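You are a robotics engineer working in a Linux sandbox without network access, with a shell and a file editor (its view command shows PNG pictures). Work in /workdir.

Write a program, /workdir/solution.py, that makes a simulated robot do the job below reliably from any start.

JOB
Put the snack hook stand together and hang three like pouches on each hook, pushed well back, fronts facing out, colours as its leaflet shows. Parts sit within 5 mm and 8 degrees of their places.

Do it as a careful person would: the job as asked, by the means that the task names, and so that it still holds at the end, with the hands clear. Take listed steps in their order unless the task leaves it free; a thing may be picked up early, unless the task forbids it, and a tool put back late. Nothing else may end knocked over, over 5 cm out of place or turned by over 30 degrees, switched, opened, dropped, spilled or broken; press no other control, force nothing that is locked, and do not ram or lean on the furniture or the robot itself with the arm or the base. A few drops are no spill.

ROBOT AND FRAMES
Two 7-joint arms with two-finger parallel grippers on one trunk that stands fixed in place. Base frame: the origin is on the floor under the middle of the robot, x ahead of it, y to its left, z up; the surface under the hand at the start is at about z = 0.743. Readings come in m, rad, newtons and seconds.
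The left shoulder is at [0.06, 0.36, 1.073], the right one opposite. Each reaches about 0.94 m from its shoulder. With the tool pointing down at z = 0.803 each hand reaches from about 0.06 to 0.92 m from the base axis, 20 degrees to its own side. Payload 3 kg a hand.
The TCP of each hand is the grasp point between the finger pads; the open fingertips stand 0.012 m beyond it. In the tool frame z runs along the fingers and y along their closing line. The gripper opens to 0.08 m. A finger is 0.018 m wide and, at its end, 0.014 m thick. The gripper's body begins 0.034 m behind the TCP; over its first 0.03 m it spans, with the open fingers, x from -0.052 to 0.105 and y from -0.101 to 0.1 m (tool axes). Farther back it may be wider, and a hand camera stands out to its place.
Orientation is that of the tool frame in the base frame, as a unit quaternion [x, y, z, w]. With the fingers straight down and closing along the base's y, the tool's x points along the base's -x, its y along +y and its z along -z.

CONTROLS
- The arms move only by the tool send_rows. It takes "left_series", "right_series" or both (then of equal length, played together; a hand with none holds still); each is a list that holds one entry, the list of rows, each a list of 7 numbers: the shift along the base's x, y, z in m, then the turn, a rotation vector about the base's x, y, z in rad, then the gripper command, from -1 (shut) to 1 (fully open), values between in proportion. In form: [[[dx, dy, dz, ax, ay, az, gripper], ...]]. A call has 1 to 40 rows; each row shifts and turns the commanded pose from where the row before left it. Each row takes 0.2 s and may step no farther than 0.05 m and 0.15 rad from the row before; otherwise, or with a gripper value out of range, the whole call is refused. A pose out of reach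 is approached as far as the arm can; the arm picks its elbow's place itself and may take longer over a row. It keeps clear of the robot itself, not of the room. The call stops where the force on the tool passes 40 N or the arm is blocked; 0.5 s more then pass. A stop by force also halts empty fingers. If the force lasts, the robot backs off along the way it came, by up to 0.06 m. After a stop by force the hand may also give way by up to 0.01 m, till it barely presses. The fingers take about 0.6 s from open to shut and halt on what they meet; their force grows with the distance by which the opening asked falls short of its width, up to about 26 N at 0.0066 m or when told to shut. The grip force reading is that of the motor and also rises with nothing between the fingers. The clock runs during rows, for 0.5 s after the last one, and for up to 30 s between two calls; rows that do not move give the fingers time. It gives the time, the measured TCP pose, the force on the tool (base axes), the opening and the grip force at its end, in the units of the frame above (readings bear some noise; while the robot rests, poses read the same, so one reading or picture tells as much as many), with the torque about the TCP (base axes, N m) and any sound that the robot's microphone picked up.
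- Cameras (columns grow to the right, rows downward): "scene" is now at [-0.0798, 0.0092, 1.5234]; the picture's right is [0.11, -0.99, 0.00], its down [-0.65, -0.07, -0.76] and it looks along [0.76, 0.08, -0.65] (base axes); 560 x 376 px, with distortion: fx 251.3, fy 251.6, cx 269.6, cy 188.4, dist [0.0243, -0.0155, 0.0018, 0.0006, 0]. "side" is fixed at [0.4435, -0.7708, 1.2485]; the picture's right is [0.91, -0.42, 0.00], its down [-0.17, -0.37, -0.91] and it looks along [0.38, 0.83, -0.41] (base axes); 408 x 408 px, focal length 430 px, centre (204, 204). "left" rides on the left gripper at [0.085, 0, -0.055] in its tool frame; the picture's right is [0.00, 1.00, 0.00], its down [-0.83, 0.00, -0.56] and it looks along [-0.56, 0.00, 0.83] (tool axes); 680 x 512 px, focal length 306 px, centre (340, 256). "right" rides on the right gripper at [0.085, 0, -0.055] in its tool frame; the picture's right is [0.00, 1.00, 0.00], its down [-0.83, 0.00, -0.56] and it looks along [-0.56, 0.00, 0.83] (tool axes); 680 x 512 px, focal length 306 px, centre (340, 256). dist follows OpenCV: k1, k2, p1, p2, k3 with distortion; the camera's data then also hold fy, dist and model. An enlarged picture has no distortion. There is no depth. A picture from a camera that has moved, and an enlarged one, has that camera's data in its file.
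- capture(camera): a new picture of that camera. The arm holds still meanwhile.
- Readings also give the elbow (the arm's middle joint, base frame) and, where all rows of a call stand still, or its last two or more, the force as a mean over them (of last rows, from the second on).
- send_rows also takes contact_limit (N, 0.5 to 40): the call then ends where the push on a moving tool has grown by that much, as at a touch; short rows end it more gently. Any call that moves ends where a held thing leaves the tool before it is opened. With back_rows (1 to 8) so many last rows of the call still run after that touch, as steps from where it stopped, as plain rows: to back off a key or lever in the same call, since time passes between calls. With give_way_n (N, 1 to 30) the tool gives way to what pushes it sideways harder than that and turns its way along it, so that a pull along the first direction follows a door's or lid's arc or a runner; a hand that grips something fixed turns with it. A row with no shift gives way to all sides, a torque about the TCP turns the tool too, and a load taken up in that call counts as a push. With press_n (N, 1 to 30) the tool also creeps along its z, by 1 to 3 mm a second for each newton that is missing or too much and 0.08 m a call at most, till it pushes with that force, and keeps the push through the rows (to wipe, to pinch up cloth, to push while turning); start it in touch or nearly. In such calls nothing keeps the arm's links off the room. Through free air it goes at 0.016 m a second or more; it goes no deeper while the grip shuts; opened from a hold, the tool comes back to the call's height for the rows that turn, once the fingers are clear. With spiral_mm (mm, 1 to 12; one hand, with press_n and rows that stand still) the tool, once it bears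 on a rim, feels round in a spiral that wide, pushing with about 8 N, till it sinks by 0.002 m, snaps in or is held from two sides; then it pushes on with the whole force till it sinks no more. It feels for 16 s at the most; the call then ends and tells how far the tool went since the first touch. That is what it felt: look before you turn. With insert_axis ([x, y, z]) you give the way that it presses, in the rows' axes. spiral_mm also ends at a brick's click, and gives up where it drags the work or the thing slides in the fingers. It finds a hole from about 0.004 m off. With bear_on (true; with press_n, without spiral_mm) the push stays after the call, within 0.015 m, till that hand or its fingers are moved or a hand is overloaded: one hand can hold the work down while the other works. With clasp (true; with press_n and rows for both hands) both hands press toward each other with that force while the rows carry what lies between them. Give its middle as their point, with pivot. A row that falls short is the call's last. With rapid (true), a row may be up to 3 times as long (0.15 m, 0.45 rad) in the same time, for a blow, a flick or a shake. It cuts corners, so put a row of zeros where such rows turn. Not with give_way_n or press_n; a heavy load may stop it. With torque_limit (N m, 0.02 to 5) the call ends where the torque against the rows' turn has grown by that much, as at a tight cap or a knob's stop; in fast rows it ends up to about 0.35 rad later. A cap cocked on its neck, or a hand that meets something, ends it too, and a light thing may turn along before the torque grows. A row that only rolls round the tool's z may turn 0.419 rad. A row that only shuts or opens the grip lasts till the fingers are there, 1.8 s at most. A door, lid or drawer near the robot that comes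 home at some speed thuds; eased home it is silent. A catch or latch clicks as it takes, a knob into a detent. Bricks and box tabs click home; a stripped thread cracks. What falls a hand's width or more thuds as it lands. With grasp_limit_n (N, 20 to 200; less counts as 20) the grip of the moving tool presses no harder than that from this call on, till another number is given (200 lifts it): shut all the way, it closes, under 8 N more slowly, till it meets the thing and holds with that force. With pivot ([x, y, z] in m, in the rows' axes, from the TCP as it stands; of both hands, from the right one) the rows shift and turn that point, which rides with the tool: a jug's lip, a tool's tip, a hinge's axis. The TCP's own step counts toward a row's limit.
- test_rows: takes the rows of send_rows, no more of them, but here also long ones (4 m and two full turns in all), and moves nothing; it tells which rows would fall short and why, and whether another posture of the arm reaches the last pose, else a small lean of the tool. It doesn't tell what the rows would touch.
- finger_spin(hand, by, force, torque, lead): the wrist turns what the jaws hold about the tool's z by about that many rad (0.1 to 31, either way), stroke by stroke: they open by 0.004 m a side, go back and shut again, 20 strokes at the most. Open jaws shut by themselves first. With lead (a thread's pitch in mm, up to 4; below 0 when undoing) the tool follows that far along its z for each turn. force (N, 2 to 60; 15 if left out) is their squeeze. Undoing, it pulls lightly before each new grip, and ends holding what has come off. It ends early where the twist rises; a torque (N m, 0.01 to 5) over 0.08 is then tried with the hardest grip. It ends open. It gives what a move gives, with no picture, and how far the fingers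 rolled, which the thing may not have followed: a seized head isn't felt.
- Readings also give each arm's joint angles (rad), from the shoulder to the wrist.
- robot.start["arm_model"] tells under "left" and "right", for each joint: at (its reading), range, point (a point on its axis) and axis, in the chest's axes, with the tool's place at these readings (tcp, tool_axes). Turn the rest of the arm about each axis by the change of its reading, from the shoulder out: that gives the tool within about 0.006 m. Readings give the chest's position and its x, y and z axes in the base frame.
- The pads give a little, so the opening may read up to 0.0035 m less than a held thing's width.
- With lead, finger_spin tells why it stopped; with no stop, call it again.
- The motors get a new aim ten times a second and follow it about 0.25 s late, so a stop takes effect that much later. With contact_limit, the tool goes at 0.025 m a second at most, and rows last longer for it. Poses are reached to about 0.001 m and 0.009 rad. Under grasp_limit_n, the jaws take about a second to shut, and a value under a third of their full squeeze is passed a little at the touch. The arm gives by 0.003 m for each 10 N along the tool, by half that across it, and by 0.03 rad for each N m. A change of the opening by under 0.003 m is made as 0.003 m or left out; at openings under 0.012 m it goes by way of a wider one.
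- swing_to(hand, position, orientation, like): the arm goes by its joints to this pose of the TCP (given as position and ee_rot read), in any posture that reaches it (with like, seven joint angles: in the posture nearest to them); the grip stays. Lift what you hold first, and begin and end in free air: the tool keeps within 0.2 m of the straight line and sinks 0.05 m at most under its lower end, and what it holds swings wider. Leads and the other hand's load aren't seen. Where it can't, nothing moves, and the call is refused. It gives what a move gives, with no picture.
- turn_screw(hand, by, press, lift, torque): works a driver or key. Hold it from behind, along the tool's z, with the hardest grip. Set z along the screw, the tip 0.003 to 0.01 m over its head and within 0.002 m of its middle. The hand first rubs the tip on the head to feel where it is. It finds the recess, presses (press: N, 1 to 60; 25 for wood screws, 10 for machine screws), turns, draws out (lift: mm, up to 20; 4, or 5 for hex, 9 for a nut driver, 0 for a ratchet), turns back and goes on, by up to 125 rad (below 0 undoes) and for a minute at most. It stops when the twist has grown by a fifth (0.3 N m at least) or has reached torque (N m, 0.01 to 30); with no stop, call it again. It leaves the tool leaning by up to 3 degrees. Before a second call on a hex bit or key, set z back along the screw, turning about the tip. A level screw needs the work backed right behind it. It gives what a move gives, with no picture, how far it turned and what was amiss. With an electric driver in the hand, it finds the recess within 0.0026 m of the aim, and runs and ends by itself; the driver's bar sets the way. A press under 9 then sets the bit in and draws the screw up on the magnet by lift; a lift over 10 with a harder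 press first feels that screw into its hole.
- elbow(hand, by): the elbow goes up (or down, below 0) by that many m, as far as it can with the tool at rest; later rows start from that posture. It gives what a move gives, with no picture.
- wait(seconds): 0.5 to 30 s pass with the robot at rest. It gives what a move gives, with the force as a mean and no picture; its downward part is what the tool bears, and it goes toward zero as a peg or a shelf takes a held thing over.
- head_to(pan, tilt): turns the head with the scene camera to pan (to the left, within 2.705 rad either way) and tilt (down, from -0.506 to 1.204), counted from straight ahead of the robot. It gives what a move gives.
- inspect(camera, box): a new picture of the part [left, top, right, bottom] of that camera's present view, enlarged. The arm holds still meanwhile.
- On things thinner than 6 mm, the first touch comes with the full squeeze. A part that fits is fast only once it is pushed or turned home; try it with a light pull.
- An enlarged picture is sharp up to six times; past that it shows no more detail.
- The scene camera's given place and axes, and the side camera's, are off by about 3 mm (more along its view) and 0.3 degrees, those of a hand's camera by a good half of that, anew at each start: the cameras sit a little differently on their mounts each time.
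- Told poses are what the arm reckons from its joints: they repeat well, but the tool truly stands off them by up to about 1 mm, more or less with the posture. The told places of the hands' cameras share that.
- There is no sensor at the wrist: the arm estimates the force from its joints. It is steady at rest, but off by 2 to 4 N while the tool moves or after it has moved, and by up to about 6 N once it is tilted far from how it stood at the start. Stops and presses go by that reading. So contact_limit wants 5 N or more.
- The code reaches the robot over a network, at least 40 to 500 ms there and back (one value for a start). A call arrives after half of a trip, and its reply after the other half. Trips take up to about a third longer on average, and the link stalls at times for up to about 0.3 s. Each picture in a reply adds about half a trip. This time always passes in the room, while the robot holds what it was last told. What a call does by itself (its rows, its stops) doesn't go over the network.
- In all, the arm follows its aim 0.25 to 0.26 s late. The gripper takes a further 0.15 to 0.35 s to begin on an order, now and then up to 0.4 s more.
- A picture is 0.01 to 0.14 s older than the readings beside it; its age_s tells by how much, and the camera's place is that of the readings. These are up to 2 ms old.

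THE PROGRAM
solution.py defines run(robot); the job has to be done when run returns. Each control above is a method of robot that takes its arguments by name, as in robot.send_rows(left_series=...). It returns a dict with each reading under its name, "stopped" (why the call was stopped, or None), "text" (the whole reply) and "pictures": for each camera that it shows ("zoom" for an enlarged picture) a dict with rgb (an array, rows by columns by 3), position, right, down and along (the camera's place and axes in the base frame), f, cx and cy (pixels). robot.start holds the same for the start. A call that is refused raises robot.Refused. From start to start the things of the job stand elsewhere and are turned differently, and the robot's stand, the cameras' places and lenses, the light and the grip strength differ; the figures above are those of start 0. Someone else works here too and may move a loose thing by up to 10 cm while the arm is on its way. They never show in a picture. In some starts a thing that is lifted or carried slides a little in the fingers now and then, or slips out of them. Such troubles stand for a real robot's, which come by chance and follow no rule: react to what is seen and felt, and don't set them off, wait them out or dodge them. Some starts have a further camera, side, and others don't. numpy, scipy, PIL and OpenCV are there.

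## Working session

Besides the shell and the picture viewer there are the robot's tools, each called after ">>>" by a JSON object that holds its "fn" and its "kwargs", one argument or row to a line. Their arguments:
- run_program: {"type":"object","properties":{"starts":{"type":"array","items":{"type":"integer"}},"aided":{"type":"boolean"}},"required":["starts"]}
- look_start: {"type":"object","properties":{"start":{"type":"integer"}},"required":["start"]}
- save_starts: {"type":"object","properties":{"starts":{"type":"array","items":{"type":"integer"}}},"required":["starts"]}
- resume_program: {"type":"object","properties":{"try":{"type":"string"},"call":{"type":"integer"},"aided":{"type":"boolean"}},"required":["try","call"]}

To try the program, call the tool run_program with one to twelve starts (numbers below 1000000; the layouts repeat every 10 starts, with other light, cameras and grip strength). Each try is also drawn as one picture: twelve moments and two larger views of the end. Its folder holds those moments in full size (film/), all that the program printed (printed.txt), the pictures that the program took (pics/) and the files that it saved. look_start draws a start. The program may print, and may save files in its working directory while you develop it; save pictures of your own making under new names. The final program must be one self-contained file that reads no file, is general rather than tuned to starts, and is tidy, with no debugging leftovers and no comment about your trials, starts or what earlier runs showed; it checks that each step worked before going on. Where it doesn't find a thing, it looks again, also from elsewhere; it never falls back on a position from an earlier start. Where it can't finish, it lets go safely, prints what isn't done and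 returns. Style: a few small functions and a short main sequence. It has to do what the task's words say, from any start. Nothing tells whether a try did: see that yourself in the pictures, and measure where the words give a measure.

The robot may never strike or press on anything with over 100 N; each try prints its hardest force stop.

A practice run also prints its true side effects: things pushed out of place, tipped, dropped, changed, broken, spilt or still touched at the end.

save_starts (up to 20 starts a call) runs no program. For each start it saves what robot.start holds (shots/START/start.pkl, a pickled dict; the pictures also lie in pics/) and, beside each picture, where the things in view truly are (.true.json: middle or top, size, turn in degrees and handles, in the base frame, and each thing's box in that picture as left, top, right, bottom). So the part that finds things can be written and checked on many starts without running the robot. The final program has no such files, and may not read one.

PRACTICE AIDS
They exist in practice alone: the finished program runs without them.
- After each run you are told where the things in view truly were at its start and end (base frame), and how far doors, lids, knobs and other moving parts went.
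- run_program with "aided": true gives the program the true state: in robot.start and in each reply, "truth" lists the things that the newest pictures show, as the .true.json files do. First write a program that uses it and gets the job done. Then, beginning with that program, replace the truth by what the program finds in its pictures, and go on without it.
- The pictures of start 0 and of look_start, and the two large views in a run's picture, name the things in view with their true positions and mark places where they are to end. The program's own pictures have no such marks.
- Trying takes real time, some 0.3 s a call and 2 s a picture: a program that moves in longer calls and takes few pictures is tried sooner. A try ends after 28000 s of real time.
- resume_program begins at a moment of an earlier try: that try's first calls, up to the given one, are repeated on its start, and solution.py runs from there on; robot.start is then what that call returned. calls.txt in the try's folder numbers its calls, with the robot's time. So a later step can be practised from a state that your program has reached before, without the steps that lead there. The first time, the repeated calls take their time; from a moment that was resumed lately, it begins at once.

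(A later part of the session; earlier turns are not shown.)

>>> {"fn": "resume_program", "kwargs": {
  "try": "040_start111",
  "call": 83,
  "aided": true
}}

```text
start 111: the program ran to its end; ended at 1378 s after 523 calls; force stops 0; side effects: none; picture: runs/042_start111/film.png
truly, at the start (base frame, m): hook stand base middle [0.783, 0.034, 0.754], turned -93.0 degrees; square upright middle [0.74, 0.528, 0.847], turned -64.0 degrees; square upright middle [0.767, 0.474, 0.847], turned -64.0 degrees; cross bar middle [0.923, 0.383, 0.751], turned -68.0 degrees; display hook middle [0.765, 0.353, 0.768], turned -121.0 degrees; pea snack pouch middle [0.745, -0.285, 0.796], turned -101.0 degrees; pea snack pouch middle [0.785, -0.368, 0.796], turned -101.0 degrees; pea snack pouch middle [0.868, -0.236, 0.796], turned -101.0 degrees; display hook middle [0.739, 0.31, 0.768], turned -121.0 degrees; haw sweet pouch middle [0.731, -0.357, 0.796], turned -101.0 degrees; haw sweet pouch middle [0.814, -0.225, 0.796], turned -101.0 degrees; haw sweet pouch middle [0.853, -0.307, 0.796], turned -101.0 degrees; display hook middle [0.713, 0.267, 0.768], turned -121.0 degrees; peanut snack pouch middle [0.76, -0.214, 0.796], turned -101.0 degrees; peanut snack pouch middle [0.799, -0.296, 0.796], turned -101.0 degrees; peanut snack pouch middle [0.839, -0.379, 0.796], turned -101.0 degrees
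truly, at the end (base frame, m): hook stand base middle [0.833, -0.013, 0.754], turned -83.0 degrees; square upright middle [0.74, 0.528, 0.847], turned -64.0 degrees; square upright middle [0.767, 0.474, 0.847], turned -64.0 degrees; cross bar middle [0.923, 0.383, 0.751], turned -68.0 degrees; display hook middle [0.765, 0.353, 0.768], turned -121.0 degrees; pea snack pouch middle [0.764, -0.284, 0.796], turned -108.0 degrees; pea snack pouch middle [0.793, -0.37, 0.796], turned -108.0 degrees; pea snack pouch middle [0.891, -0.249, 0.796], turned -107.0 degrees; display hook middle [0.739, 0.31, 0.768], turned -121.0 degrees; haw sweet pouch middle [0.741, -0.353, 0.796], turned -108.0 degrees; haw sweet pouch middle [0.834, -0.238, 0.796], turned -106.0 degrees; haw sweet pouch middle [0.869, -0.318, 0.796], turned -108.0 degrees; display hook middle [0.713, 0.267, 0.768], turned -121.0 degrees; peanut snack pouch middle [0.787, -0.214, 0.796], turned -107.0 degrees; peanut snack pouch middle [0.816, -0.302, 0.796], turned -108.0 degrees; peanut snack pouch middle [0.845, -0.388, 0.796], turned -108.0 degrees
```

```bash
cd /workdir && grep -E "FIT.*(survey|hover|rake_base|slide_base) base|tug_base|untwist|Trouble|^==" runs/042_start111/printed.txt | sed -E 's/  */ /g; s/\[ /[/g; s/ d \[[^]]*\]//' | cut -c1-190
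```

```text
FIT 2 survey base 0.80 at [848.3 -12.5 735.8 -0.2 0. 0. ] err[-0.7 -0.5 0.8 -0.2 0. 0. ] tilt 0
== drawing the base within reach #85 0s
 #86 127s L tug_base/hover/travel n26 p[885.8 122.3 838.8] F[0.5 0.2 -0.2] w80.0 J[0.1 1.1 0.2 1.1 -0.7 0.4 -2.4] 
FIT 3 hover base 0.96 at [850.5 -12.4 735.8 0.1 0. 0. ] err[1.5 -0.4 0.8 0.1 0. 0. ] tilt 0
 #88 131s L attempt/draw_base_near/tug_base n15 p[898.2 121.7 768.9] F[-0.1 0. 1.4] w80.0 J[0.2 1.4 0.2 0.8 -0.7 0.4 -2.4] 
 #89 133s L tug_base/shut/grip n3 p[898.4 122.8 768.6] F[0.3 2.3 1.2] w22.7 J[0.2 1.4 0.2 0.8 -0.7 0.4 -2.4] 
 #90 136s L attempt/draw_base_near/tug_base n12 p[864.8 126.9 767.3] F[8.3 1.4 0.9] w22.7 J[0.2 1.2 0.1 1.1 -0.8 0.4 -2.1] 
 #91 138s L tug_base/release/grip n3 p[864.6 126.5 767.3] F[0.7 1.9 0.9] w80.0 J[0.2 1.2 0.1 1.1 -0.8 0.4 -2.1] 
 #92 140s L tug_base/release/rise n5 p[863.3 125.8 817.3] F[-0.3 1.5 0.2] w80.0 J[0.2 1.1 0.1 1.2 -0.8 0.4 -2.1] 
FIT 5 survey base 0.82 at [832.6 -13.3 735.8 6.3 0. 0. ] err[-0.5 -0.2 0.8 -0.7 0. 0. ] tilt 0
 #97 155s R tug_base/hover/travel n27 p[885.2 -142.9 886.5] F[-0.5 1.2 0.3] w80.0 J[0.1 1. 0.2 1.1 -0.4 0.5 -2.7] 
 #98 156s R tug_base/hover/travel n2 p[885.3 -143.3 838.1] F[-0.9 -0.2 -0.6] w80.0 J[0.1 1.1 0.2 1.1 -0.5 0.4 -2.7] 
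FIT 6 hover base 0.95 at [834.4 -11.9 735.8 6.4 0. 0. ] err[1.5 1. 0.8 -0.6 0. 0. ] tilt 0
 #100 157s R attempt/draw_base_near/tug_base n15 p[885.1 -143.5 836.9] F[1.7 2.5 1.3] w80.0 J[0.1 1.1 0.2 1.1 -0.5 0.4 -2.7] STOP touch 
FIT 8 survey base 0.85 at [833.2 -13.1 735.8 6.4 0. 0. ] err[0.1 -0.1 0.8 -0.6 0. 0. ] tilt 0
 #105 173s R tug_base/hover/travel n27 p[884.6 -143.3 886.5] F[0.9 1.5 0.6] w80.0 J[0.1 1. 0.3 1.1 -0.5 0.5 -2.7] 
 #106 174s R tug_base/hover/travel n2 p[886.5 -142.4 836.5] F[0.3 2.3 0.7] w80.0 J[0.1 1.1 0.2 1.1 -0.6 0.5 -2.7] 
FIT 9 hover base 0.96 at [834.7 -12.4 735.8 6.4 0. 0. ] err[1.8 0.4 0.8 -0.6 0. 0. ] tilt 0
 #108 175s R attempt/draw_base_near/tug_base n14 p[888.2 -143.1 830. ] F[0.8 1.3 1.5] w80.0 J[0.1 1.2 0.2 1.1 -0.6 0.5 -2.7] STOP touch 
FIT 11 survey base 0.85 at [833. -13.4 735.8 6.4 0. 0. ] err[-0. -0.4 0.8 -0.6 0. 0. ] tilt 0
 #113 190s R tug_base/hover/travel n27 p[884.7 -143.1 886.2] F[-0.1 -0.9 1.3] w80.0 J[0. 1. 0.3 1.1 -0.6 0.5 -2.6] 
 #114 191s R tug_base/hover/travel n2 p[885.9 -143.2 837.8] F[-0.2 0.9 -0.7] w80.0 J[0.1 1.1 0.3 1.1 -0.6 0.5 -2.6] 
FIT 12 hover base 0.94 at [834.1 -11.6 735.8 6.3 0. 0. ] err[1.3 1.3 0.8 -0.7 0. 0. ] tilt 0
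 #116 192s R attempt/draw_base_near/tug_base n15 p[886.8 -143.3 830.8] F[0.3 1.4 -1.1] w80.0 J[0.1 1.2 0.3 1.1 -0.6 0.5 -2.6] STOP touch 
FIT 14 survey base 0.83 at [833.2 -13.3 735.8 6.4 0. 0. ] err[0.2 -0.3 0.8 -0.6 0. 0. ] tilt 0
 #121 207s R tug_base/hover/travel n27 p[885.6 -142.1 886.1] F[-0.6 -0.8 0.9] w80.0 J[0. 1.1 0.4 1.1 -0.7 0.6 -2.6] 
 #122 208s R tug_base/hover/travel n2 p[885.7 -143.1 838.7] F[-0.8 -0.4 -0.4] w80.0 J[0. 1.2 0.4 1.1 -0.7 0.5 -2.6] 
FIT 15 hover base 0.96 at [834.4 -12.3 735.8 6.4 0. 0. ] err[1.5 0.5 0.8 -0.6 0. 0. ] tilt 0
 #124 210s R attempt/draw_base_near/tug_base n15 p[887.7 -142.8 830.3] F[-0.2 0.5 0.9] w80.0 J[0. 1.2 0.4 1. -0.7 0.5 -2.6] STOP touch 
FIT 17 survey base 0.84 at [833.1 -13.3 735.8 6.4 0. 0. ] err[0. -0.3 0.8 -0.6 0. 0. ] tilt 0
 #129 225s R tug_base/hover/travel n27 p[886.8 -143.4 885.5] F[-0.9 -0.8 0.2] w80.0 J[-0. 1.1 0.4 1.1 -0.7 0.6 -2.6] 
 #130 226s R tug_base/hover/travel n2 p[885.9 -142.9 838.2] F[0.7 1.8 0.8] w80.0 J[0. 1.2 0.4 1.1 -0.8 0.5 -2.6] 
FIT 18 hover base 0.97 at [834.8 -11.9 735.8 6.3 0. 0. ] err[1.9 0.9 0.8 -0.7 0. 0. ] tilt 0
 #132 228s R attempt/draw_base_near/tug_base n15 p[888.1 -142.6 828.8] F[-0.8 1.8 1. ] w80.0 J[0. 1.2 0.4 1. -0.8 0.5 -2.6] STOP touch 
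FIT 20 survey base 0.84 at [833.2 -13.2 735.8 6.4 0. 0. ] err[0.2 -0.3 0.8 -0.6 0. 0. ] tilt 0
 #137 242s R tug_base/hover/travel n27 p[885. -142.8 887.7] F[-1.4 0.2 1.4] w80.0 J[-0. 1.1 0.4 1.1 -0.8 0.6 -2.6] 
 #138 244s R tug_base/hover/travel n2 p[886.2 -143.2 837.7] F[-0.5 -0.2 -0.2] w80.0 J[0. 1.2 0.4 1.1 -0.8 0.5 -2.6] 
FIT 21 hover base 0.97 at [834.4 -12.4 735.8 6.3 0. 0. ] err[1.5 0.4 0.8 -0.7 0. 0. ] tilt 0
 #140 245s R attempt/draw_base_near/tug_base n15 p[888. -142.9 830.3] F[-0.6 1.1 1.2] w80.0 J[0. 1.2 0.4 1. -0.8 0.5 -2.6] STOP touch 
FIT 23 survey base 0.85 at [832.9 -13.3 735.8 6.5 0. 0. ] err[-0.2 -0.3 0.8 -0.5 0. 0. ] tilt 0
 #145 260s R tug_base/hover/travel n27 p[886.7 -143.1 886.2] F[0. 1.2 0.8] w80.0 J[-0. 1.1 0.5 1.1 -0.8 0.6 -2.6] 
 #146 261s R tug_base/hover/travel n2 p[886.5 -143.7 837.8] F[1.1 0.9 1.5] w80.0 J[-0. 1.2 0.4 1.1 -0.8 0.5 -2.6] 
FIT 24 hover base 0.95 at [834.8 -12.2 735.8 6.4 0. 0. ] err[1.9 0.5 0.8 -0.6 0. 0. ] tilt 0
 #148 263s R attempt/draw_base_near/tug_base n15 p[888.7 -142. 828.1] F[0.2 -0.2 1.3] w80.0 J[0. 1.2 0.4 1. -0.8 0.5 -2.6] STOP touch 
FIT 26 survey base 0.82 at [832.7 -12.8 735.8 6.4 0. 0. ] err[-0.3 0.2 0.8 -0.6 0. 0. ] tilt 0
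 #153 278s R tug_base/hover/travel n27 p[885.9 -142.1 887.7] F[-0.7 0.4 -0.6] w80.0 J[-0.1 1.1 0.5 1.1 -0.8 0.6 -2.6] 
 #154 279s R tug_base/hover/travel n2 p[885.2 -141.5 839.4] F[0.6 2.8 2.5] w79.8 J[-0. 1.2 0.5 1.1 -0.8 0.5 -2.6] 
FIT 27 hover base 0.95 at [834.6 -12.1 735.8 6.3 0. 0. ] err[1.7 0.7 0.8 -0.7 0. 0. ] tilt 0
 #156 280s R attempt/draw_base_near/tug_base n15 p[885.1 -142.1 838.3] F[1. 1.4 2. ] w80.0 J[-0. 1.2 0.5 1.1 -0.8 0.5 -2.6] STOP touch 
FIT 29 survey base 0.85 at [833.1 -13.3 735.8 6.4 0. 0. ] err[0. -0.3 0.8 -0.6 0. 0. ] tilt 0
 #161 296s R tug_base/hover/travel n27 p[886.1 -143. 887.6] F[-0.7 -1.4 1.8] w80.0 J[-0.1 1.1 0.5 1.1 -0.8 0.6 -2.6] 
 #162 297s R tug_base/hover/travel n2 p[885.8 -143.2 838.6] F[0. 0.6 0.6] w80.0 J[-0. 1.2 0.5 1.1 -0.9 0.5 -2.5] 
FIT 30 hover base 0.95 at [834.5 -12.4 735.8 6.3 0. 0. ] err[1.6 0.4 0.8 -0.7 0. 0. ] tilt 0
 #164 298s R attempt/draw_base_near/tug_base n15 p[887.5 -143. 830. ] F[0. 0.3 -1.9] w80.0 J[-0. 1.2 0.5 1. -0.9 0.5 -2.6] STOP touch 
FIT 32 survey base 0.83 at [833. -13. 735.8 6.3 0. 0. ] err[0.1 0. 0.8 -0.7 0. 0. ] tilt 0
 #169 313s R tug_base/hover/travel n26 p[885.7 -140.9 887. ] F[0.2 1.3 -1.2] w80.0 J[-0.1 1.1 0.5 1.1 -0.9 0.6 -2.6] 
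 #170 314s R tug_base/hover/travel n2 p[885.7 -142.3 839.3] F[-0.7 3. 7.4] w79.8 J[-0. 1.2 0.5 1.1 -0.9 0.5 -2.5] 
FIT 33 hover base 0.97 at [834.5 -12.7 735.8 6.3 0. 0. ] err[1.5 0.2 0.8 -0.7 0. 0. ] tilt 0
 #172 315s R attempt/draw_base_near/tug_base n15 p[885.5 -143. 837.1] F[-0.3 1.2 -0.4] w80.0 J[-0. 1.2 0.5 1.1 -0.9 0.5 -2.5] STOP touch 
FIT 35 survey base 0.84 at [832.9 -13. 735.8 6.4 0. 0. ] err[-0.1 -0. 0.8 -0.6 0. 0. ] tilt 0
 #177 330s R tug_base/hover/travel n27 p[886.4 -142.9 886.4] F[-1.2 -1.4 1.3] w80.0 J[-0.1 1.1 0.6 1.1 -0.9 0.6 -2.6] 
 #178 331s R tug_base/hover/travel n2 p[884.5 -142.5 837.4] F[-1. -0.1 -0.8] w80.0 J[-0.1 1.2 0.5 1.1 -0.9 0.5 -2.5] 
FIT 36 hover base 0.94 at [834.6 -12.3 735.8 6.3 0. 0. ] err[1.7 0.5 0.8 -0.7 0. 0. ] tilt 0
 #180 333s R attempt/draw_base_near/tug_base n15 p[888.9 -142.5 819.4] F[-0.4 1.2 2.5] w80.0 J[-0. 1.2 0.5 1. -0.9 0.5 -2.5] STOP touch 
FIT 38 survey base 0.83 at [833.1 -13. 735.8 6.4 0. 0. ] err[0.1 -0. 0.8 -0.6 0. 0. ] tilt 0
 #185 348s R tug_base/hover/travel n27 p[886. -143.3 885.2] F[-1.9 -0.1 0.5] w80.0 J[-0.1 1.1 0.6 1.1 -0.9 0.6 -2.6] 
 #186 349s R tug_base/hover/travel n2 p[885.5 -142.8 838. ] F[0.4 0.8 0. ] w80.0 J[-0.1 1.2 0.5 1.1 -0.9 0.5 -2.5] 
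FIT 39 hover base 0.97 at [834.5 -11.8 735.8 6.3 0. 0. ] err[1.6 1. 0.8 -0.7 0. 0. ] tilt 0
 #188 351s R attempt/draw_base_near/tug_base n15 p[889.1 -141.1 822.7] F[0.8 1.6 -0.1] w80.0 J[-0. 1.2 0.5 1. -0.9 0.6 -2.5] STOP touch 
FIT 41 survey base 0.82 at [832.9 -13.1 735.8 6.4 0. 0. ] err[-0.1 -0.1 0.8 -0.6 0. 0. ] tilt 0
 #193 366s R tug_base/hover/travel n27 p[885.7 -141.6 887.1] F[0.2 -0.1 -0.1] w80.0 J[-0.1 1.1 0.6 1.1 -0.9 0.6 -2.5] 
 #194 368s R tug_base/hover/travel n2 p[885.9 -144.5 837.2] F[-0.8 1.3 0.7] w80.0 J[-0.1 1.2 0.5 1.1 -0.9 0.6 -2.5] 
FIT 42 hover base 0.95 at [834.5 -12.2 735.8 6.4 0. 0. ] err[1.6 0.6 0.8 -0.6 0. 0. ] tilt 0
 #196 372s R attempt/draw_base_near/tug_base n15 p[895.6 -141.1 782.6] F[0.9 2.9 3.8] w80.0 J[0. 1.4 0.5 0.8 -0.9 0.6 -2.6] STOP touch 
FIT 44 survey base 0.83 at [833. -13.1 735.8 6.4 0. 0. ] err[0. -0.1 0.8 -0.6 0. 0. ] tilt 0
 #201 387s R tug_base/hover/travel n27 p[884.4 -141.6 885. ] F[-1.8 0.3 -1.3] w80.0 J[-0.1 1.1 0.6 1.1 -0.9 0.6 -2.5] 
 #202 388s R tug_base/hover/travel n2 p[886.2 -142.8 837.6] F[0. 0.9 -0.5] w80.0 J[-0.1 1.2 0.5 1.1 -0.9 0.6 -2.5] 
FIT 45 hover base 0.95 at [834.5 -12.4 735.8 6.3 0. 0. ] err[1.6 0.4 0.8 -0.7 0. 0. ] tilt 0
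 #204 390s R attempt/draw_base_near/tug_base n15 p[890.9 -143.1 816.1] F[0.9 -0.1 0.5] w80.0 J[-0. 1.3 0.5 1. -0.9 0.6 -2.5] STOP touch 
FIT 47 survey base 0.83 at [832.8 -13.2 735.8 6.4 0. 0. ] err[-0.2 -0.2 0.8 -0.6 0. 0. ] tilt 0
 #209 406s R tug_base/hover/travel n27 p[884.3 -141.4 887.7] F[-0.9 -1.4 0.5] w80.0 J[-0.1 1.1 0.6 1.1 -0.9 0.6 -2.5] 
 #210 407s R tug_base/hover/travel n2 p[885.1 -142.9 837. ] F[-1.8 1.9 1.6] w80.0 J[-0.1 1.2 0.5 1.1 -0.9 0.6 -2.5] 
FIT 48 hover base 0.95 at [834.7 -12.2 735.8 6.2 0. 0. ] err[1.8 0.6 0.8 -0.8 0. 0. ] tilt 0
 #212 411s R attempt/draw_base_near/tug_base n15 p[896.6 -140.8 781.2] F[-0.6 2.9 4.9] w80.0 J[0. 1.4 0.5 0.8 -0.9 0.6 -2.6] STOP touch 
FIT 50 survey base 0.85 at [832.6 -13.1 735.8 6.4 0. 0. ] err[-0.4 -0.1 0.8 -0.6 0. 0. ] tilt 0
Trouble with drawing the base within reach: the base stays out of reach
FIT 52 survey base 0.85 at [833. -13.3 735.8 6.3 0. 0. ] err[-0.1 -0.3 0.8 -0.7 0. 0. ] tilt 0
 #219 427s R tug_base/hover/travel n27 p[885. -142.2 884.9] F[-0.5 1.5 0.3] w80.0 J[-0.1 1.1 0.6 1.1 -0.9 0.6 -2.5] 
 #220 428s R tug_base/hover/travel n2 p[885.9 -142.8 838.7] F[0.9 -0.4 -1.3] w80.0 J[-0.1 1.2 0.5 1.1 -0.9 0.6 -2.5] 
FIT 53 hover base 0.95 at [834.9 -12.2 735.8 6.3 0. 0. ] err[1.9 0.6 0.8 -0.7 0. 0. ] tilt 0
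 #222 431s R attempt/draw_base_near/tug_base n15 p[895.1 -142.1 784.9] F[0.4 2.9 -0.9] w80.0 J[-0. 1.4 0.5 0.9 -0.9 0.6 -2.6] STOP touch 
FIT 55 survey base 0.83 at [832.8 -13.3 735.8 6.4 0. 0. ] err[-0.2 -0.2 0.8 -0.6 0. 0. ] tilt 0
 #227 446s R tug_base/hover/travel n26 p[885.1 -142.7 885.2] F[1. -0.6 0. ] w80.0 J[-0.1 1.1 0.6 1.1 -0.9 0.6 -2.5] 
 #228 447s R tug_base/hover/travel n2 p[885.8 -142.9 838. ] F[-0.7 0.6 0.3] w80.0 J[-0.1 1.2 0.5 1.1 -0.9 0.6 -2.5] 
FIT 56 hover base 0.95 at [834.3 -12.1 735.8 6.3 0. 0. ] err[1.4 0.7 0.8 -0.7 0. 0. ] tilt 0
 #230 451s R attempt/draw_base_near/tug_base n15 p[893.9 -142.5 784.4] F[-2. 1.2 -2.1] w80.0 J[-0. 1.4 0.5 0.9 -0.9 0.5 -2.6] STOP touch 
FIT 58 survey base 0.84 at [833. -13.4 735.8 6.4 0. 0. ] err[-0.1 -0.4 0.8 -0.6 0. 0. ] tilt 0
 #235 466s R tug_base/hover/travel n27 p[885.3 -141.8 886.7] F[-0.5 1.1 -0.7] w80.0 J[-0.1 1.1 0.6 1.1 -0.9 0.6 -2.5] 
 #236 467s R tug_base/hover/travel n2 p[886.4 -143.4 838.1] F[-0.5 -1.1 0.1] w80.0 J[-0.1 1.2 0.5 1. -0.9 0.6 -2.5] 
FIT 59 hover base 0.95 at [834.3 -12.2 735.8 6.3 0. 0. ] err[1.4 0.7 0.8 -0.7 0. 0. ] tilt 0
 #238 470s R attempt/draw_base_near/tug_base n15 p[894.2 -141.2 784.4] F[0.7 0.2 0.5] w80.0 J[-0. 1.4 0.5 0.9 -0.9 0.6 -2.6] STOP touch 
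FIT 61 survey base 0.84 at [832.7 -13.1 735.8 6.4 0. 0. ] err[-0.3 -0.1 0.8 -0.6 0. 0. ] tilt 0
 #243 486s R tug_base/hover/travel n27 p[886. -144. 885.7] F[1.1 1.3 -1.3] w80.0 J[-0.1 1.1 0.6 1.1 -0.9 0.6 -2.5] 
 #244 487s R tug_base/hover/travel n2 p[886.1 -142.3 838.6] F[-0.2 2. 0.2] w80.0 J[-0.1 1.2 0.5 1. -0.9 0.6 -2.5] 
FIT 62 hover base 0.96 at [834.5 -12.1 735.8 6.2 0. 0. ] err[1.6 0.7 0.8 -0.8 0. 0. ] tilt 0
 #246 490s R attempt/draw_base_near/tug_base n15 p[894.4 -141.2 782.6] F[0. 2.6 0.6] w80.0 J[-0. 1.4 0.5 0.9 -0.9 0.6 -2.6] STOP touch 
FIT 64 survey base 0.84 at [833. -13.3 735.8 6.4 0. 0. ] err[-0.1 -0.3 0.8 -0.6 0. 0. ] tilt 0
 #251 506s R tug_base/hover/travel n27 p[885.8 -143.9 884.9] F[0.1 1.9 0. ] w80.0 J[-0.1 1.1 0.6 1.1 -0.9 0.6 -2.6] 
 #252 507s R tug_base/hover/travel n2 p[886.4 -142.9 838.3] F[0.2 -0.6 1.1] w80.0 J[-0.1 1.2 0.5 1. -0.9 0.6 -2.5] 
FIT 65 hover base 0.95 at [834.4 -11.9 735.8 6.4 0. 0. ] err[1.5 1. 0.8 -0.6 0. 0. ] tilt 0
 #254 510s R attempt/draw_base_near/tug_base n15 p[895.1 -141.2 781.6] F[-0.3 1.9 2.3] w80.0 J[-0. 1.4 0.5 0.8 -0.9 0.6 -2.6] STOP touch 
FIT 67 survey base 0.82 at [833.1 -13. 735.8 6.4 0. 0. ] err[0.1 -0. 0.8 -0.6 0. 0. ] tilt 0
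 #259 526s R tug_base/hover/travel n27 p[886. -142.2 884.2] F[-0.2 0.6 -0.4] w80.0 J[-0.1 1.1 0.6 1.1 -0.9 0.6 -2.5] 
 #260 527s R tug_base/hover/travel n2 p[886.6 -143.4 837.7] F[1.4 1.2 -0.6] w80.0 J[-0.1 1.2 0.5 1. -0.9 0.6 -2.5] 
FIT 68 hover base 0.97 at [834.5 -12.1 735.8 6.2 0. 0. ] err[1.6 0.7 0.8 -0.8 0. 0. ] tilt 0
 #262 530s R attempt/draw_base_near/tug_base n15 p[894.7 -140.8 784. ] F[-0.6 2.6 -0.6] w80.0 J[-0. 1.4 0.5 0.9 -0.9 0.6 -2.6] STOP touch 
FIT 70 survey base 0.85 at [832.9 -13.2 735.8 6.4 0. 0. ] err[-0.2 -0.2 0.8 -0.6 0. 0. ] tilt 0
 #267 545s R tug_base/hover/travel n27 p[886.1 -143.8 886.1] F[-1.1 0.1 -0.7] w80.0 J[-0.1 1.1 0.6 1.1 -0.9 0.6 -2.5] 
 #268 546s R tug_base/hover/travel n2 p[885.6 -142.5 839. ] F[-1.5 2.7 0.2] w80.0 J[-0.1 1.2 0.5 1.1 -0.9 0.6 -2.5] 
FIT 71 hover base 0.92 at [834.8 -12.7 735.8 6.3 0. 0. ] err[1.8 0.1 0.8 -0.7 0. 0. ] tilt 0
 #270 550s R attempt/draw_base_near/tug_base n15 p[897. -140.9 781.8] F[0. 2. 1.5] w80.0 J[0. 1.4 0.5 0.8 -0.9 0.6 -2.6] STOP touch 
FIT 73 survey base 0.85 at [832.8 -13.3 735.8 6.4 0. 0. ] err[-0.3 -0.2 0.8 -0.6 0. 0. ] tilt 0
 #275 565s R tug_base/hover/travel n27 p[884.6 -141.9 885.5] F[-1.1 0.8 -0.4] w80.0 J[-0.1 1.1 0.6 1.1 -0.9 0.6 -2.5] 
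 #276 566s R tug_base/hover/travel n2 p[885.7 -143. 837.1] F[-0.8 2.2 -1.2] w80.0 J[-0.1 1.2 0.5 1.1 -0.9 0.6 -2.5] 
FIT 74 hover base 0.95 at [834.7 -12.3 735.8 6.3 0. 0. ] err[1.8 0.5 0.8 -0.7 0. 0. ] tilt 0
 #278 570s R attempt/draw_base_near/tug_base n15 p[895.5 -141. 782.6] F[0.1 1.2 0.2] w80.0 J[-0. 1.4 0.5 0.8 -0.9 0.6 -2.6] STOP touch 
FIT 76 survey base 0.85 at [832.8 -13.4 735.8 6.4 0. 0. ] err[-0.2 -0.4 0.8 -0.6 0. 0. ] tilt 0
 #283 585s R tug_base/hover/travel n27 p[887. -141.5 885.4] F[-0.3 0.7 -1. ] w80.0 J[-0.1 1.1 0.6 1.1 -0.9 0.6 -2.5] 
 #284 587s R tug_base/hover/travel n2 p[885.1 -144.7 838.5] F[0.4 1.5 -0.7] w80.0 J[-0.1 1.2 0.5 1.1 -0.9 0.6 -2.5] 
FIT 77 hover base 0.94 at [834.4 -12.2 735.8 6.3 0. 0. ] err[1.5 0.7 0.8 -0.7 0. 0. ] tilt 0
 #286 591s R attempt/draw_base_near/tug_base n15 p[896.7 -140.8 782. ] F[-0.3 2.2 2.3] w80.0 J[0. 1.4 0.5 0.8 -0.9 0.6 -2.6] STOP touch 
FIT 79 survey base 0.84 at [833. -13.4 735.8 6.3 0. 0. ] err[-0. -0.4 0.8 -0.7 0. 0. ] tilt 0
 #291 606s R tug_base/hover/travel n27 p[884.6 -144.2 886.2] F[-0.7 0.8 0.5] w80.0 J[-0.1 1.1 0.6 1.1 -0.9 0.6 -2.5] 
 #292 607s R tug_base/hover/travel n2 p[885.8 -142.8 838.1] F[-1. -0.6 -0.7] w80.0 J[-0.1 1.2 0.5 1.1 -0.9 0.6 -2.5] 
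FIT 80 hover base 0.94 at [834.6 -12.5 735.8 6.4 0. 0. ] err[1.7 0.3 0.8 -0.6 0. 0. ] tilt 0
 #294 611s R attempt/draw_base_near/tug_base n15 p[895.5 -141.6 782.3] F[0.5 1.8 1.1] w80.0 J[0. 1.4 0.5 0.8 -0.9 0.6 -2.6] STOP touch 
< truncated lines 137-199 >
...32.8 -13.1 735.8 6.4 0. 0. ] err[-0.2 -0.1 0.8 -0.6 0. 0. ] tilt 0
 #397 865s R tug_base/hover/travel n27 p[886.4 -143.6 886.8] F[-0.5 1.7 -1.5] w80.0 J[-0.1 1.1 0.6 1.1 -0.9 0.6 -2.6] 
 #398 867s R tug_base/hover/travel n2 p[885.5 -143.7 837.5] F[2. 1.1 1.3] w80.0 J[-0.1 1.2 0.5 1.1 -0.9 0.6 -2.5] 
FIT 121 hover base 0.93 at [834.8 -12.3 735.8 6.3 0. 0. ] err[1.9 0.5 0.8 -0.7 0. 0. ] tilt 0
 #400 871s R attempt/draw_base_near/tug_base n15 p[896.6 -141. 777.5] F[0.5 1.4 1.1] w80.0 J[0. 1.4 0.5 0.8 -0.9 0.6 -2.6] STOP touch 
FIT 123 survey base 0.83 at [833.1 -12.9 735.8 6.3 0. 0. ] err[0.1 0.1 0.8 -0.7 0. 0. ] tilt 0
 #405 886s R tug_base/hover/travel n27 p[884.8 -143. 884.8] F[0.1 1.2 -0.1] w80.0 J[-0.1 1.1 0.6 1.1 -0.9 0.6 -2.5] 
 #406 887s R tug_base/hover/travel n2 p[885.9 -143.2 837.8] F[0.4 2. 0.2] w80.0 J[-0.1 1.2 0.5 1.1 -0.9 0.6 -2.5] 
FIT 124 hover base 0.93 at [834.4 -12.1 735.8 6.4 0. 0. ] err[1.5 0.7 0.8 -0.6 0. 0. ] tilt 0
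 #408 891s R attempt/draw_base_near/tug_base n15 p[894.6 -141.2 783.2] F[0.4 2.6 -1. ] w80.0 J[-0. 1.4 0.5 0.9 -0.9 0.6 -2.6] STOP touch 
FIT 126 survey base 0.84 at [832.8 -13. 735.8 6.4 0. 0. ] err[-0.2 -0. 0.8 -0.6 0. 0. ] tilt 0
 #413 906s R tug_base/hover/travel n27 p[884.2 -142.7 886.9] F[0.5 -0.5 0.2] w80.0 J[-0.1 1.1 0.6 1.1 -0.9 0.6 -2.5] 
 #414 907s R tug_base/hover/travel n2 p[886.2 -142. 837.8] F[0.7 0.3 0.8] w80.0 J[-0.1 1.2 0.5 1. -0.9 0.6 -2.5] 
FIT 127 hover base 0.94 at [834.4 -12.2 735.8 6.3 0. 0. ] err[1.5 0.6 0.8 -0.7 0. 0. ] tilt 0
 #416 911s R attempt/draw_base_near/tug_base n15 p[895.4 -141.5 778.7] F[1.3 3.5 3.5] w80.0 J[0. 1.4 0.5 0.8 -0.9 0.6 -2.6] STOP touch 
FIT 129 survey base 0.87 at [832.8 -13.7 735.8 6.4 0. 0. ] err[-0.3 -0.7 0.8 -0.6 0. 0. ] tilt 0
 #421 926s R tug_base/hover/travel n27 p[886.7 -144.1 885. ] F[0. 1.4 -2. ] w80.0 J[-0.1 1.1 0.6 1.1 -0.9 0.6 -2.5] 
 #422 927s R tug_base/hover/travel n2 p[884.8 -143.2 838.5] F[0.1 2.2 -1. ] w80.0 J[-0.1 1.2 0.5 1.1 -0.9 0.6 -2.5] 
FIT 130 hover base 0.94 at [834.8 -12.7 735.8 6.3 0. 0. ] err[1.8 0.1 0.8 -0.7 0. 0. ] tilt 0
 #424 931s R attempt/draw_base_near/tug_base n15 p[895.6 -141.9 781.5] F[0.7 3.3 5.1] w80.0 J[0. 1.4 0.5 0.8 -0.9 0.6 -2.6] STOP touch 
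FIT 132 survey base 0.84 at [832.8 -13.1 735.8 6.4 0. 0. ] err[-0.3 -0.1 0.8 -0.6 0. 0. ] tilt 0
 #429 946s R tug_base/hover/travel n27 p[884.6 -142.7 886.8] F[-0.2 2.6 -0.9] w80.0 J[-0.1 1.1 0.6 1.1 -0.9 0.6 -2.5] 
 #430 947s R tug_base/hover/travel n2 p[885.2 -142.6 837.7] F[1.5 2.1 -2.2] w80.0 J[-0.1 1.2 0.5 1.1 -0.9 0.5 -2.5] 
FIT 133 hover base 0.94 at [834.6 -12.4 735.8 6.3 0. 0. ] err[1.7 0.4 0.8 -0.7 0. 0. ] tilt 0
 #432 950s R attempt/draw_base_near/tug_base n15 p[895.3 -142.6 783.5] F[-0.6 2.8 -0.7] w80.0 J[-0. 1.4 0.5 0.9 -0.9 0.6 -2.6] STOP touch 
FIT 135 survey base 0.82 at [833. -13.3 735.8 6.4 0. 0. ] err[-0. -0.3 0.8 -0.6 0. 0. ] tilt 0
 #437 966s R tug_base/hover/travel n27 p[886.9 -141.8 886.6] F[-1.4 2.2 -1.8] w80.0 J[-0.1 1.1 0.6 1.1 -0.9 0.6 -2.5] 
 #438 968s R tug_base/hover/travel n2 p[885.3 -142.3 837.5] F[-1.2 1.6 -1.4] w80.0 J[-0.1 1.2 0.5 1.1 -0.9 0.6 -2.5] 
FIT 136 hover base 0.94 at [834.4 -12.4 735.8 6.4 0. 0. ] err[1.5 0.4 0.8 -0.6 0. 0. ] tilt 0
 #440 971s R attempt/draw_base_near/tug_base n15 p[895.8 -141.8 783.5] F[-0.2 1.8 -1. ] w80.0 J[-0. 1.4 0.5 0.8 -0.9 0.6 -2.6] STOP touch 
FIT 138 survey base 0.79 at [833.8 -13.6 735.8 6.3 0. 0. ] err[0.8 -0.7 0.8 -0.7 0. 0. ] tilt 0
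 #445 986s R tug_base/hover/travel n27 p[885.4 -143.7 885.5] F[-0.6 1. -1.7] w80.0 J[-0.1 1.1 0.6 1.1 -0.9 0.6 -2.5] 
 #446 987s R tug_base/hover/travel n2 p[886.6 -143.7 838. ] F[0.2 1.1 -1.2] w80.0 J[-0.1 1.2 0.5 1. -0.9 0.6 -2.5] 
FIT 139 hover base 0.93 at [834.7 -12.3 735.8 6.4 0. 0. ] err[1.8 0.5 0.8 -0.6 0. 0. ] tilt 0
 #448 991s R attempt/draw_base_near/tug_base n15 p[894.6 -141.1 783.8] F[2. 1.8 1.4] w80.0 J[-0. 1.4 0.5 0.9 -0.9 0.5 -2.6] STOP touch 
FIT 141 survey base 0.83 at [833. -13.2 735.8 6.4 0. 0. ] err[-0. -0.1 0.8 -0.6 0. 0. ] tilt 0
 #453 1006s R tug_base/hover/travel n27 p[886.5 -144.2 886.2] F[-0.1 0.5 -1.5] w80.0 J[-0.1 1.1 0.6 1.1 -0.9 0.6 -2.5] 
 #454 1008s R tug_base/hover/travel n2 p[886.6 -143.6 837.4] F[1.9 2.8 0. ] w80.0 J[-0.1 1.2 0.5 1. -0.9 0.6 -2.5] 
FIT 142 hover base 0.93 at [834.6 -12.3 735.8 6.3 0. 0. ] err[1.7 0.5 0.8 -0.7 0. 0. ] tilt 0
 #456 1012s R attempt/draw_base_near/tug_base n15 p[896.1 -139.3 780.2] F[-1.8 3.3 3. ] w80.0 J[0. 1.4 0.5 0.8 -0.9 0.6 -2.6] STOP touch 
FIT 144 survey base 0.84 at [832.8 -13.3 735.8 6.4 0. 0. ] err[-0.2 -0.2 0.8 -0.6 0. 0. ] tilt 0
 #461 1027s R tug_base/hover/travel n27 p[886.5 -143.2 885.5] F[-0.5 1.9 -0.5] w80.0 J[-0.1 1.1 0.6 1.1 -0.9 0.6 -2.5] 
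 #462 1028s R tug_base/hover/travel n2 p[885.5 -143.3 837.9] F[-1.4 0.8 0.6] w80.0 J[-0.1 1.2 0.5 1.1 -0.9 0.6 -2.5] 
FIT 145 hover base 0.95 at [835.1 -11.8 735.8 6. 0. 0. ] err[2.3 1. 0.8 -1. 0. 0. ] tilt 0
 #464 1031s R attempt/draw_base_near/tug_base n15 p[895.5 -140.5 783.2] F[-0.4 2.2 -0.9] w80.0 J[0. 1.4 0.5 0.8 -0.9 0.6 -2.6] STOP touch 
FIT 147 survey base 0.83 at [832.7 -13. 735.8 6.4 0. 0. ] err[-0.3 0. 0.8 -0.6 0. 0. ] tilt 0
 #469 1046s R tug_base/hover/travel n27 p[884.1 -143.6 885.6] F[1.4 2.7 0.3] w80.0 J[-0.1 1.1 0.6 1.1 -0.9 0.6 -2.5] 
 #470 1047s R tug_base/hover/travel n2 p[885.8 -141.9 839.2] F[-0.5 3.4 0.5] w80.0 J[-0.1 1.2 0.5 1.1 -0.9 0.6 -2.5] 
FIT 148 hover base 0.93 at [833.9 -12.7 735.8 6.4 0. 0. ] err[1. 0.2 0.8 -0.6 0. 0. ] tilt 0
 #472 1051s R attempt/draw_base_near/tug_base n15 p[894.1 -142.2 782.8] F[-0.2 1.8 0.3] w80.0 J[-0. 1.4 0.5 0.9 -0.9 0.5 -2.6] STOP touch 
FIT 150 survey base 0.84 at [832.8 -13.1 735.8 6.5 0. 0. ] err[-0.2 -0.1 0.8 -0.5 0. 0. ] tilt 0
Trouble with drawing the base within reach: the base stays out of reach
FIT 152 survey base 0.85 at [833.1 -13.5 735.8 6.4 0. 0. ] err[0. -0.5 0.8 -0.6 0. 0. ] tilt 0
 #479 1067s R tug_base/hover/travel n27 p[886. -142.6 885.5] F[-0.3 1.8 0.3] w80.0 J[-0.1 1.1 0.6 1.1 -0.9 0.6 -2.6] 
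 #480 1068s R tug_base/hover/travel n2 p[885.8 -143. 838.4] F[-0.3 2.3 -0.4] w80.0 J[-0.1 1.2 0.5 1.1 -0.9 0.6 -2.5] 
FIT 153 hover base 0.95 at [834.4 -12.4 735.8 6.4 0. 0. ] err[1.4 0.4 0.8 -0.6 0. 0. ] tilt 0
 #482 1072s R attempt/draw_base_near/tug_base n15 p[895.8 -141.5 781.5] F[0.6 2.3 1.8] w80.0 J[0. 1.4 0.5 0.8 -0.9 0.6 -2.6] STOP touch 
FIT 155 survey base 0.85 at [832.9 -13. 735.8 6.4 0. 0. ] err[-0.1 -0. 0.8 -0.6 0. 0. ] tilt 0
 #487 1087s R tug_base/hover/travel n27 p[884.8 -142.1 886. ] F[0.3 1.6 0.5] w80.0 J[-0.1 1.1 0.6 1.1 -0.9 0.6 -2.5] 
 #488 1088s R tug_base/hover/travel n2 p[885.4 -143.5 836.6] F[-0.7 2.5 0.3] w80.0 J[-0.1 1.2 0.5 1.1 -0.9 0.6 -2.5] 
FIT 156 hover base 0.92 at [834.5 -12.5 735.8 6.4 0. 0. ] err[1.5 0.3 0.8 -0.6 0. 0. ] tilt 0
 #490 1091s R attempt/draw_base_near/tug_base n14 p[894.2 -140.4 782.9] F[0.1 2.6 -0.2] w80.0 J[-0. 1.4 0.5 0.9 -0.9 0.6 -2.6] STOP touch 
FIT 158 survey base 0.85 at [832.9 -13.2 735.8 6.5 0. 0. ] err[-0.1 -0.2 0.8 -0.5 0. 0. ] tilt 0
 #495 1106s R tug_base/hover/travel n27 p[887.2 -142.4 885.9] F[-2.3 1.3 0.5] w80.0 J[-0.1 1.1 0.6 1.1 -0.9 0.6 -2.6] 
 #496 1108s R tug_base/hover/travel n2 p[886.8 -143.5 838.5] F[2.4 0.7 -0.6] w80.0 J[-0.1 1.2 0.5 1. -0.9 0.6 -2.5] 
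FIT 159 hover base 0.93 at [833.9 -12.3 735.8 6.4 0. 0. ] err[0.9 0.6 0.8 -0.6 0. 0. ] tilt 0
 #498 1111s R attempt/draw_base_near/tug_base n15 p[894.4 -140.6 781.5] F[1. 1.6 3.5] w80.0 J[0. 1.4 0.5 0.8 -0.9 0.6 -2.6] STOP touch 
FIT 161 survey base 0.84 at [832.9 -13.3 735.8 6.4 0. 0. ] err[-0.1 -0.3 0.8 -0.6 0. 0. ] tilt 0
 #503 1126s R tug_base/hover/travel n27 p[884.6 -143.4 887.3] F[-1.5 0.8 -0.4] w80.0 J[-0.1 1.1 0.6 1.1 -0.9 0.6 -2.5] 
 #504 1127s R tug_base/hover/travel n2 p[885.9 -142.4 837.4] F[0.8 0.3 1.6] w80.0 J[-0.1 1.2 0.5 1.1 -0.9 0.6 -2.5] 
FIT 162 hover base 0.95 at [834.6 -12.4 735.8 6.3 0. 0. ] err[1.6 0.4 0.8 -0.7 0. 0. ] tilt 0
 #506 1131s R attempt/draw_base_near/tug_base n15 p[895.2 -141.2 782.5] F[-0.4 1.1 -0.1] w80.0 J[0. 1.4 0.5 0.8 -0.9 0.6 -2.6] STOP touch 
FIT 164 survey base 0.85 at [832.6 -13.1 735.8 6.4 0. 0. ] err[-0.4 -0.1 0.8 -0.6 0. 0. ] tilt 0
 #511 1146s R tug_base/hover/travel n27 p[886.1 -142. 884.3] F[-1. 1.1 0.3] w80.0 J[-0.1 1.1 0.6 1.1 -0.9 0.6 -2.6] 
 #512 1147s R tug_base/hover/travel n2 p[885.1 -142.5 838.4] F[-0.3 2.1 -1.4] w80.0 J[-0.1 1.2 0.5 1.1 -0.9 0.5 -2.5] 
FIT 165 hover base 0.94 at [834.4 -12.5 735.8 6.5 0. 0. ] err[1.5 0.3 0.8 -0.5 0. 0. ] tilt 0
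 #514 1151s R attempt/draw_base_near/tug_base n15 p[896.7 -141.5 781.1] F[0.5 2.5 -1. ] w80.0 J[0. 1.4 0.5 0.8 -0.9 0.6 -2.6] STOP touch 
FIT 167 survey base 0.87 at [833. -13.8 735.8 6.4 0. 0. ] err[-0.1 -0.8 0.8 -0.6 0. 0. ] tilt 0
 #519 1166s R tug_base/hover/travel n27 p[884.3 -144.4 887.9] F[0.2 1.1 2.1] w80.0 J[-0.1 1.1 0.6 1.1 -0.9 0.6 -2.5] 
 #520 1167s R tug_base/hover/travel n2 p[885.9 -143.3 836.6] F[0.7 1.5 0.3] w80.0 J[-0.1 1.2 0.5 1. -0.9 0.6 -2.5] 
FIT 168 hover base 0.94 at [834.6 -12.2 735.8 6.4 0. 0. ] err[1.7 0.6 0.8 -0.6 0. 0. ] tilt 0
 #522 1171s R attempt/draw_base_near/tug_base n14 p[896.1 -140.7 780.8] F[-1.1 2.4 1.3] w80.0 J[0. 1.4 0.5 0.8 -0.9 0.6 -2.6] STOP touch 
FIT 170 survey base 0.85 at [832.5 -13.1 735.8 6.4 0. 0. ] err[-0.5 0. 0.8 -0.6 0. 0. ] tilt 0
 #527 1186s R tug_base/hover/travel n27 p[884.5 -141.3 883.9] F[-1.7 3. -2. ] w80.0 J[-0.1 1.1 0.6 1.1 -0.9 0.6 -2.5] 
 #528 1187s R tug_base/hover/travel n2 p[885.7 -142.5 838. ] F[1. 0.2 0.2] w80.0 J[-0.1 1.2 0.5 1.1 -0.9 0.6 -2.5] 
FIT 171 hover base 0.93 at [834.4 -12.4 735.8 6.4 0. 0. ] err[1.5 0.5 0.8 -0.6 0. 0. ] tilt 0
 #530 1191s R attempt/draw_base_near/tug_base n15 p[895.8 -141.7 780.7] F[0.3 2.5 0.9] w80.0 J[0. 1.4 0.5 0.8 -0.9 0.6 -2.6] STOP touch 
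FIT 173 survey base 0.77 at [833.8 -13.4 735.8 6.3 0. 0. ] err[0.7 -0.5 0.8 -0.7 0. 0. ] tilt 0
 #535 1206s R tug_base/hover/travel n27 p[887.6 -144.8 884.9] F[-0.6 0.9 -0.8] w80.0 J[-0.1 1.1 0.6 1.1 -0.9 0.6 -2.5] 
 #536 1208s R tug_base/hover/travel n2 p[886.5 -143.1 838.1] F[-1.1 2.1 -1. ] w80.0 J[-0.1 1.2 0.5 1.1 -0.9 0.6 -2.5] 
FIT 174 hover base 0.93 at [834.7 -12.4 735.8 6.4 0. 0. ] err[1.7 0.4 0.8 -0.6 0. 0. ] tilt 0
 #538 1211s R attempt/draw_base_near/tug_base n15 p[895.5 -140.1 781.1] F[1.2 1.4 1.7] w80.0 J[0. 1.4 0.5 0.8 -0.9 0.6 -2.6] STOP touch 
FIT 176 survey base 0.86 at [832.9 -13.3 735.8 6.4 0. 0. ] err[-0.2 -0.3 0.8 -0.6 0. 0. ] tilt 0
 #543 1226s R tug_base/hover/travel n27 p[886.9 -141.5 886.7] F[-0.2 2.3 -1.2] w80.0 J[-0.1 1.1 0.6 1.1 -0.9 0.6 -2.5] 
 #544 1228s R tug_base/hover/travel n2 p[885.2 -144. 837.4] F[-1.4 2.3 -0.3] w80.0 J[-0.1 1.2 0.5 1.1 -0.9 0.6 -2.5] 
FIT 177 hover base 0.92 at [834.4 -12.5 735.8 6.3 0. 0. ] err[1.5 0.3 0.8 -0.7 0. 0. ] tilt 0
 #546 1232s R attempt/draw_base_near/tug_base n15 p[896.1 -140.2 781.3] F[-0.1 1.7 1.1] w80.0 J[0. 1.4 0.5 0.8 -0.9 0.6 -2.6] STOP touch 
FIT 179 survey base 0.84 at [833.1 -13.4 735.8 6.4 0. 0. ] err[0. -0.4 0.8 -0.6 0. 0. ] tilt 0
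 #551 1247s R tug_base/hover/travel n27 p[885. -143.6 884.2] F[-2.5 1.6 -0.4] w80.0 J[-0.1 1.1 0.6 1.1 -0.9 0.6 -2.5] 
 #552 1248s R tug_base/hover/travel n2 p[885.9 -143.4 838.7] F[0.4 1.9 -0.2] w80.0 J[-0.1 1.2 0.5 1.1 -0.9 0.6 -2.5] 
FIT 180 hover base 0.93 at [834.3 -11.9 735.8 6.3 0. 0. ] err[1.4 0.9 0.8 -0.7 0. 0. ] tilt 0
 #554 1251s R attempt/draw_base_near/tug_base n15 p[894.6 -141.1 783.2] F[-1.1 3.5 -2.8] w80.0 J[-0. 1.4 0.5 0.9 -0.9 0.6 -2.6] STOP touch 
FIT 182 survey base 0.85 at [832.8 -13.4 735.8 6.4 0. 0. ] err[-0.2 -0.4 0.8 -0.6 0. 0. ] tilt 0
 #559 1266s R tug_base/hover/travel n27 p[885.5 -143.9 885.8] F[-1.9 0.5 0.5] w80.0 J[-0.1 1.1 0.6 1.1 -0.9 0.6 -2.5] 
 #560 1267s R tug_base/hover/travel n2 p[886.2 -142.8 839. ] F[-1.4 1. -0.9] w80.0 J[-0.1 1.2 0.5 1. -0.9 0.6 -2.5] 
FIT 183 hover base 0.92 at [834.2 -12.3 735.8 6.3 0. 0. ] err[1.3 0.5 0.8 -0.7 0. 0. ] tilt 0
 #562 1271s R attempt/draw_base_near/tug_base n15 p[895.6 -140.7 779.9] F[0.1 5.3 5.9] w80.0 J[0. 1.4 0.5 0.8 -0.9 0.6 -2.6] STOP touch 
FIT 185 survey base 0.84 at [832.9 -13. 735.8 6.4 0. 0. ] err[-0.2 -0. 0.8 -0.6 0. 0. ] tilt 0
 #567 1286s R tug_base/hover/travel n27 p[884.4 -142.3 886.3] F[-0.8 -0.6 -1.9] w80.0 J[-0.1 1.1 0.6 1.1 -0.9 0.6 -2.5] 
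 #568 1287s R tug_base/hover/travel n2 p[885.4 -142. 837.5] F[-0.1 -1. -1.4] w80.0 J[-0.1 1.2 0.5 1.1 -0.9 0.6 -2.5] 
FIT 186 hover base 0.94 at [834.2 -12.7 735.8 6.3 0. 0. ] err[1.2 0.1 0.8 -0.7 0. 0. ] tilt 0
 #570 1291s R attempt/draw_base_near/tug_base n15 p[895. -142.3 783.7] F[-1.1 2. 1.3] w80.0 J[-0. 1.4 0.5 0.9 -0.9 0.6 -2.6] STOP touch 
FIT 188 survey base 0.83 at [833.1 -13.4 735.8 6.4 0. 0. ] err[0. -0.4 0.8 -0.6 0. 0. ] tilt 0
 #575 1306s R tug_base/hover/travel n27 p[886.4 -142.7 885.9] F[-1. 1.6 -0.5] w80.0 J[-0.1 1.1 0.6 1.1 -0.9 0.6 -2.5] 
 #576 1307s R tug_base/hover/travel n2 p[886.2 -142.8 837.4] F[0.2 2.5 -0.7] w80.0 J[-0.1 1.2 0.5 1. -0.9 0.6 -2.5] 
FIT 189 hover base 0.94 at [834.5 -12.6 735.8 6.3 0. 0. ] err[1.5 0.2 0.8 -0.7 0. 0. ] tilt 0
 #578 1310s R attempt/draw_base_near/tug_base n15 p[893.9 -141.9 783.1] F[0.4 4. -0.2] w80.0 J[-0. 1.4 0.5 0.9 -0.9 0.6 -2.6] STOP touch 
FIT 191 survey base 0.86 at [832.7 -13.4 735.8 6.4 0. 0. ] err[-0.3 -0.4 0.8 -0.6 0. 0. ] tilt 0
 #583 1325s R tug_base/hover/travel n27 p[886.4 -144.7 885.7] F[-1.4 2.1 -0.9] w80.0 J[-0.1 1.1 0.6 1.1 -0.9 0.6 -2.5] 
 #584 1326s R tug_base/hover/travel n2 p[885.6 -142.8 837.9] F[-0.9 0.5 -1.8] w80.0 J[-0.1 1.2 0.5 1.1 -0.9 0.6 -2.5] 
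FIT 192 hover base 0.93 at [834.6 -12.2 735.8 6.3 0. 0. ] err[1.7 0.6 0.8 -0.7 0. 0. ] tilt 0
 #586 1330s R attempt/draw_base_near/tug_base n15 p[896. -141.6 782.1] F[-0.3 2.3 -0.8] w80.0 J[-0. 1.4 0.5 0.8 -0.9 0.6 -2.6] STOP touch 
FIT 194 survey base 0.85 at [832.7 -13.2 735.8 6.5 0. 0. ] err[-0.3 -0.2 0.8 -0.5 0. 0. ] tilt 0
 #591 1345s R tug_base/hover/travel n27 p[885.8 -143.6 885.2] F[-0.5 2.5 0.2] w80.0 J[-0.1 1.1 0.6 1.1 -0.9 0.6 -2.5] 
 #592 1346s R tug_base/hover/travel n2 p[885.7 -143. 838.1] F[-1.7 1. -2.1] w80.0 J[-0.1 1.2 0.5 1.1 -0.9 0.6 -2.5] 
FIT 195 hover base 0.92 at [835. -12.8 735.8 6.3 0. 0. ] err[2. -0.1 0.8 -0.7 0. 0. ] tilt 0
 #594 1350s R attempt/draw_base_near/tug_base n15 p[896. -142. 781.4] F[0. 2.2 -0.2] w80.0 J[-0. 1.4 0.5 0.8 -0.9 0.6 -2.6] STOP touch 
FIT 197 survey base 0.85 at [833. -13.4 735.8 6.4 0. 0. ] err[-0. -0.4 0.8 -0.6 0. 0. ] tilt 0
 #599 1365s R tug_base/hover/travel n27 p[887.1 -141.3 884.8] F[-1.6 1.7 -1.2] w80.0 J[-0.1 1.1 0.6 1.1 -0.9 0.6 -2.5] 
 #600 1366s R tug_base/hover/travel n2 p[886.4 -144.3 838.2] F[0.2 2. -0.9] w80.0 J[-0.1 1.2 0.5 1. -0.9 0.6 -2.5] 
FIT 198 hover base 0.93 at [834.7 -12. 735.8 6.3 0. 0. ] err[1.8 0.8 0.8 -0.7 0. 0. ] tilt 0
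 #602 1369s R attempt/draw_base_near/tug_base n15 p[894.4 -141.7 782.9] F[-0.3 2.5 0.6] w80.0 J[-0. 1.4 0.5 0.9 -0.9 0.6 -2.6] STOP touch 
FIT 200 survey base 0.83 at [832.9 -13.4 735.8 6.4 0. 0. ] err[-0.1 -0.4 0.8 -0.6 0. 0. ] tilt 0
Trouble with drawing the base within reach: the base stays out of reach
```

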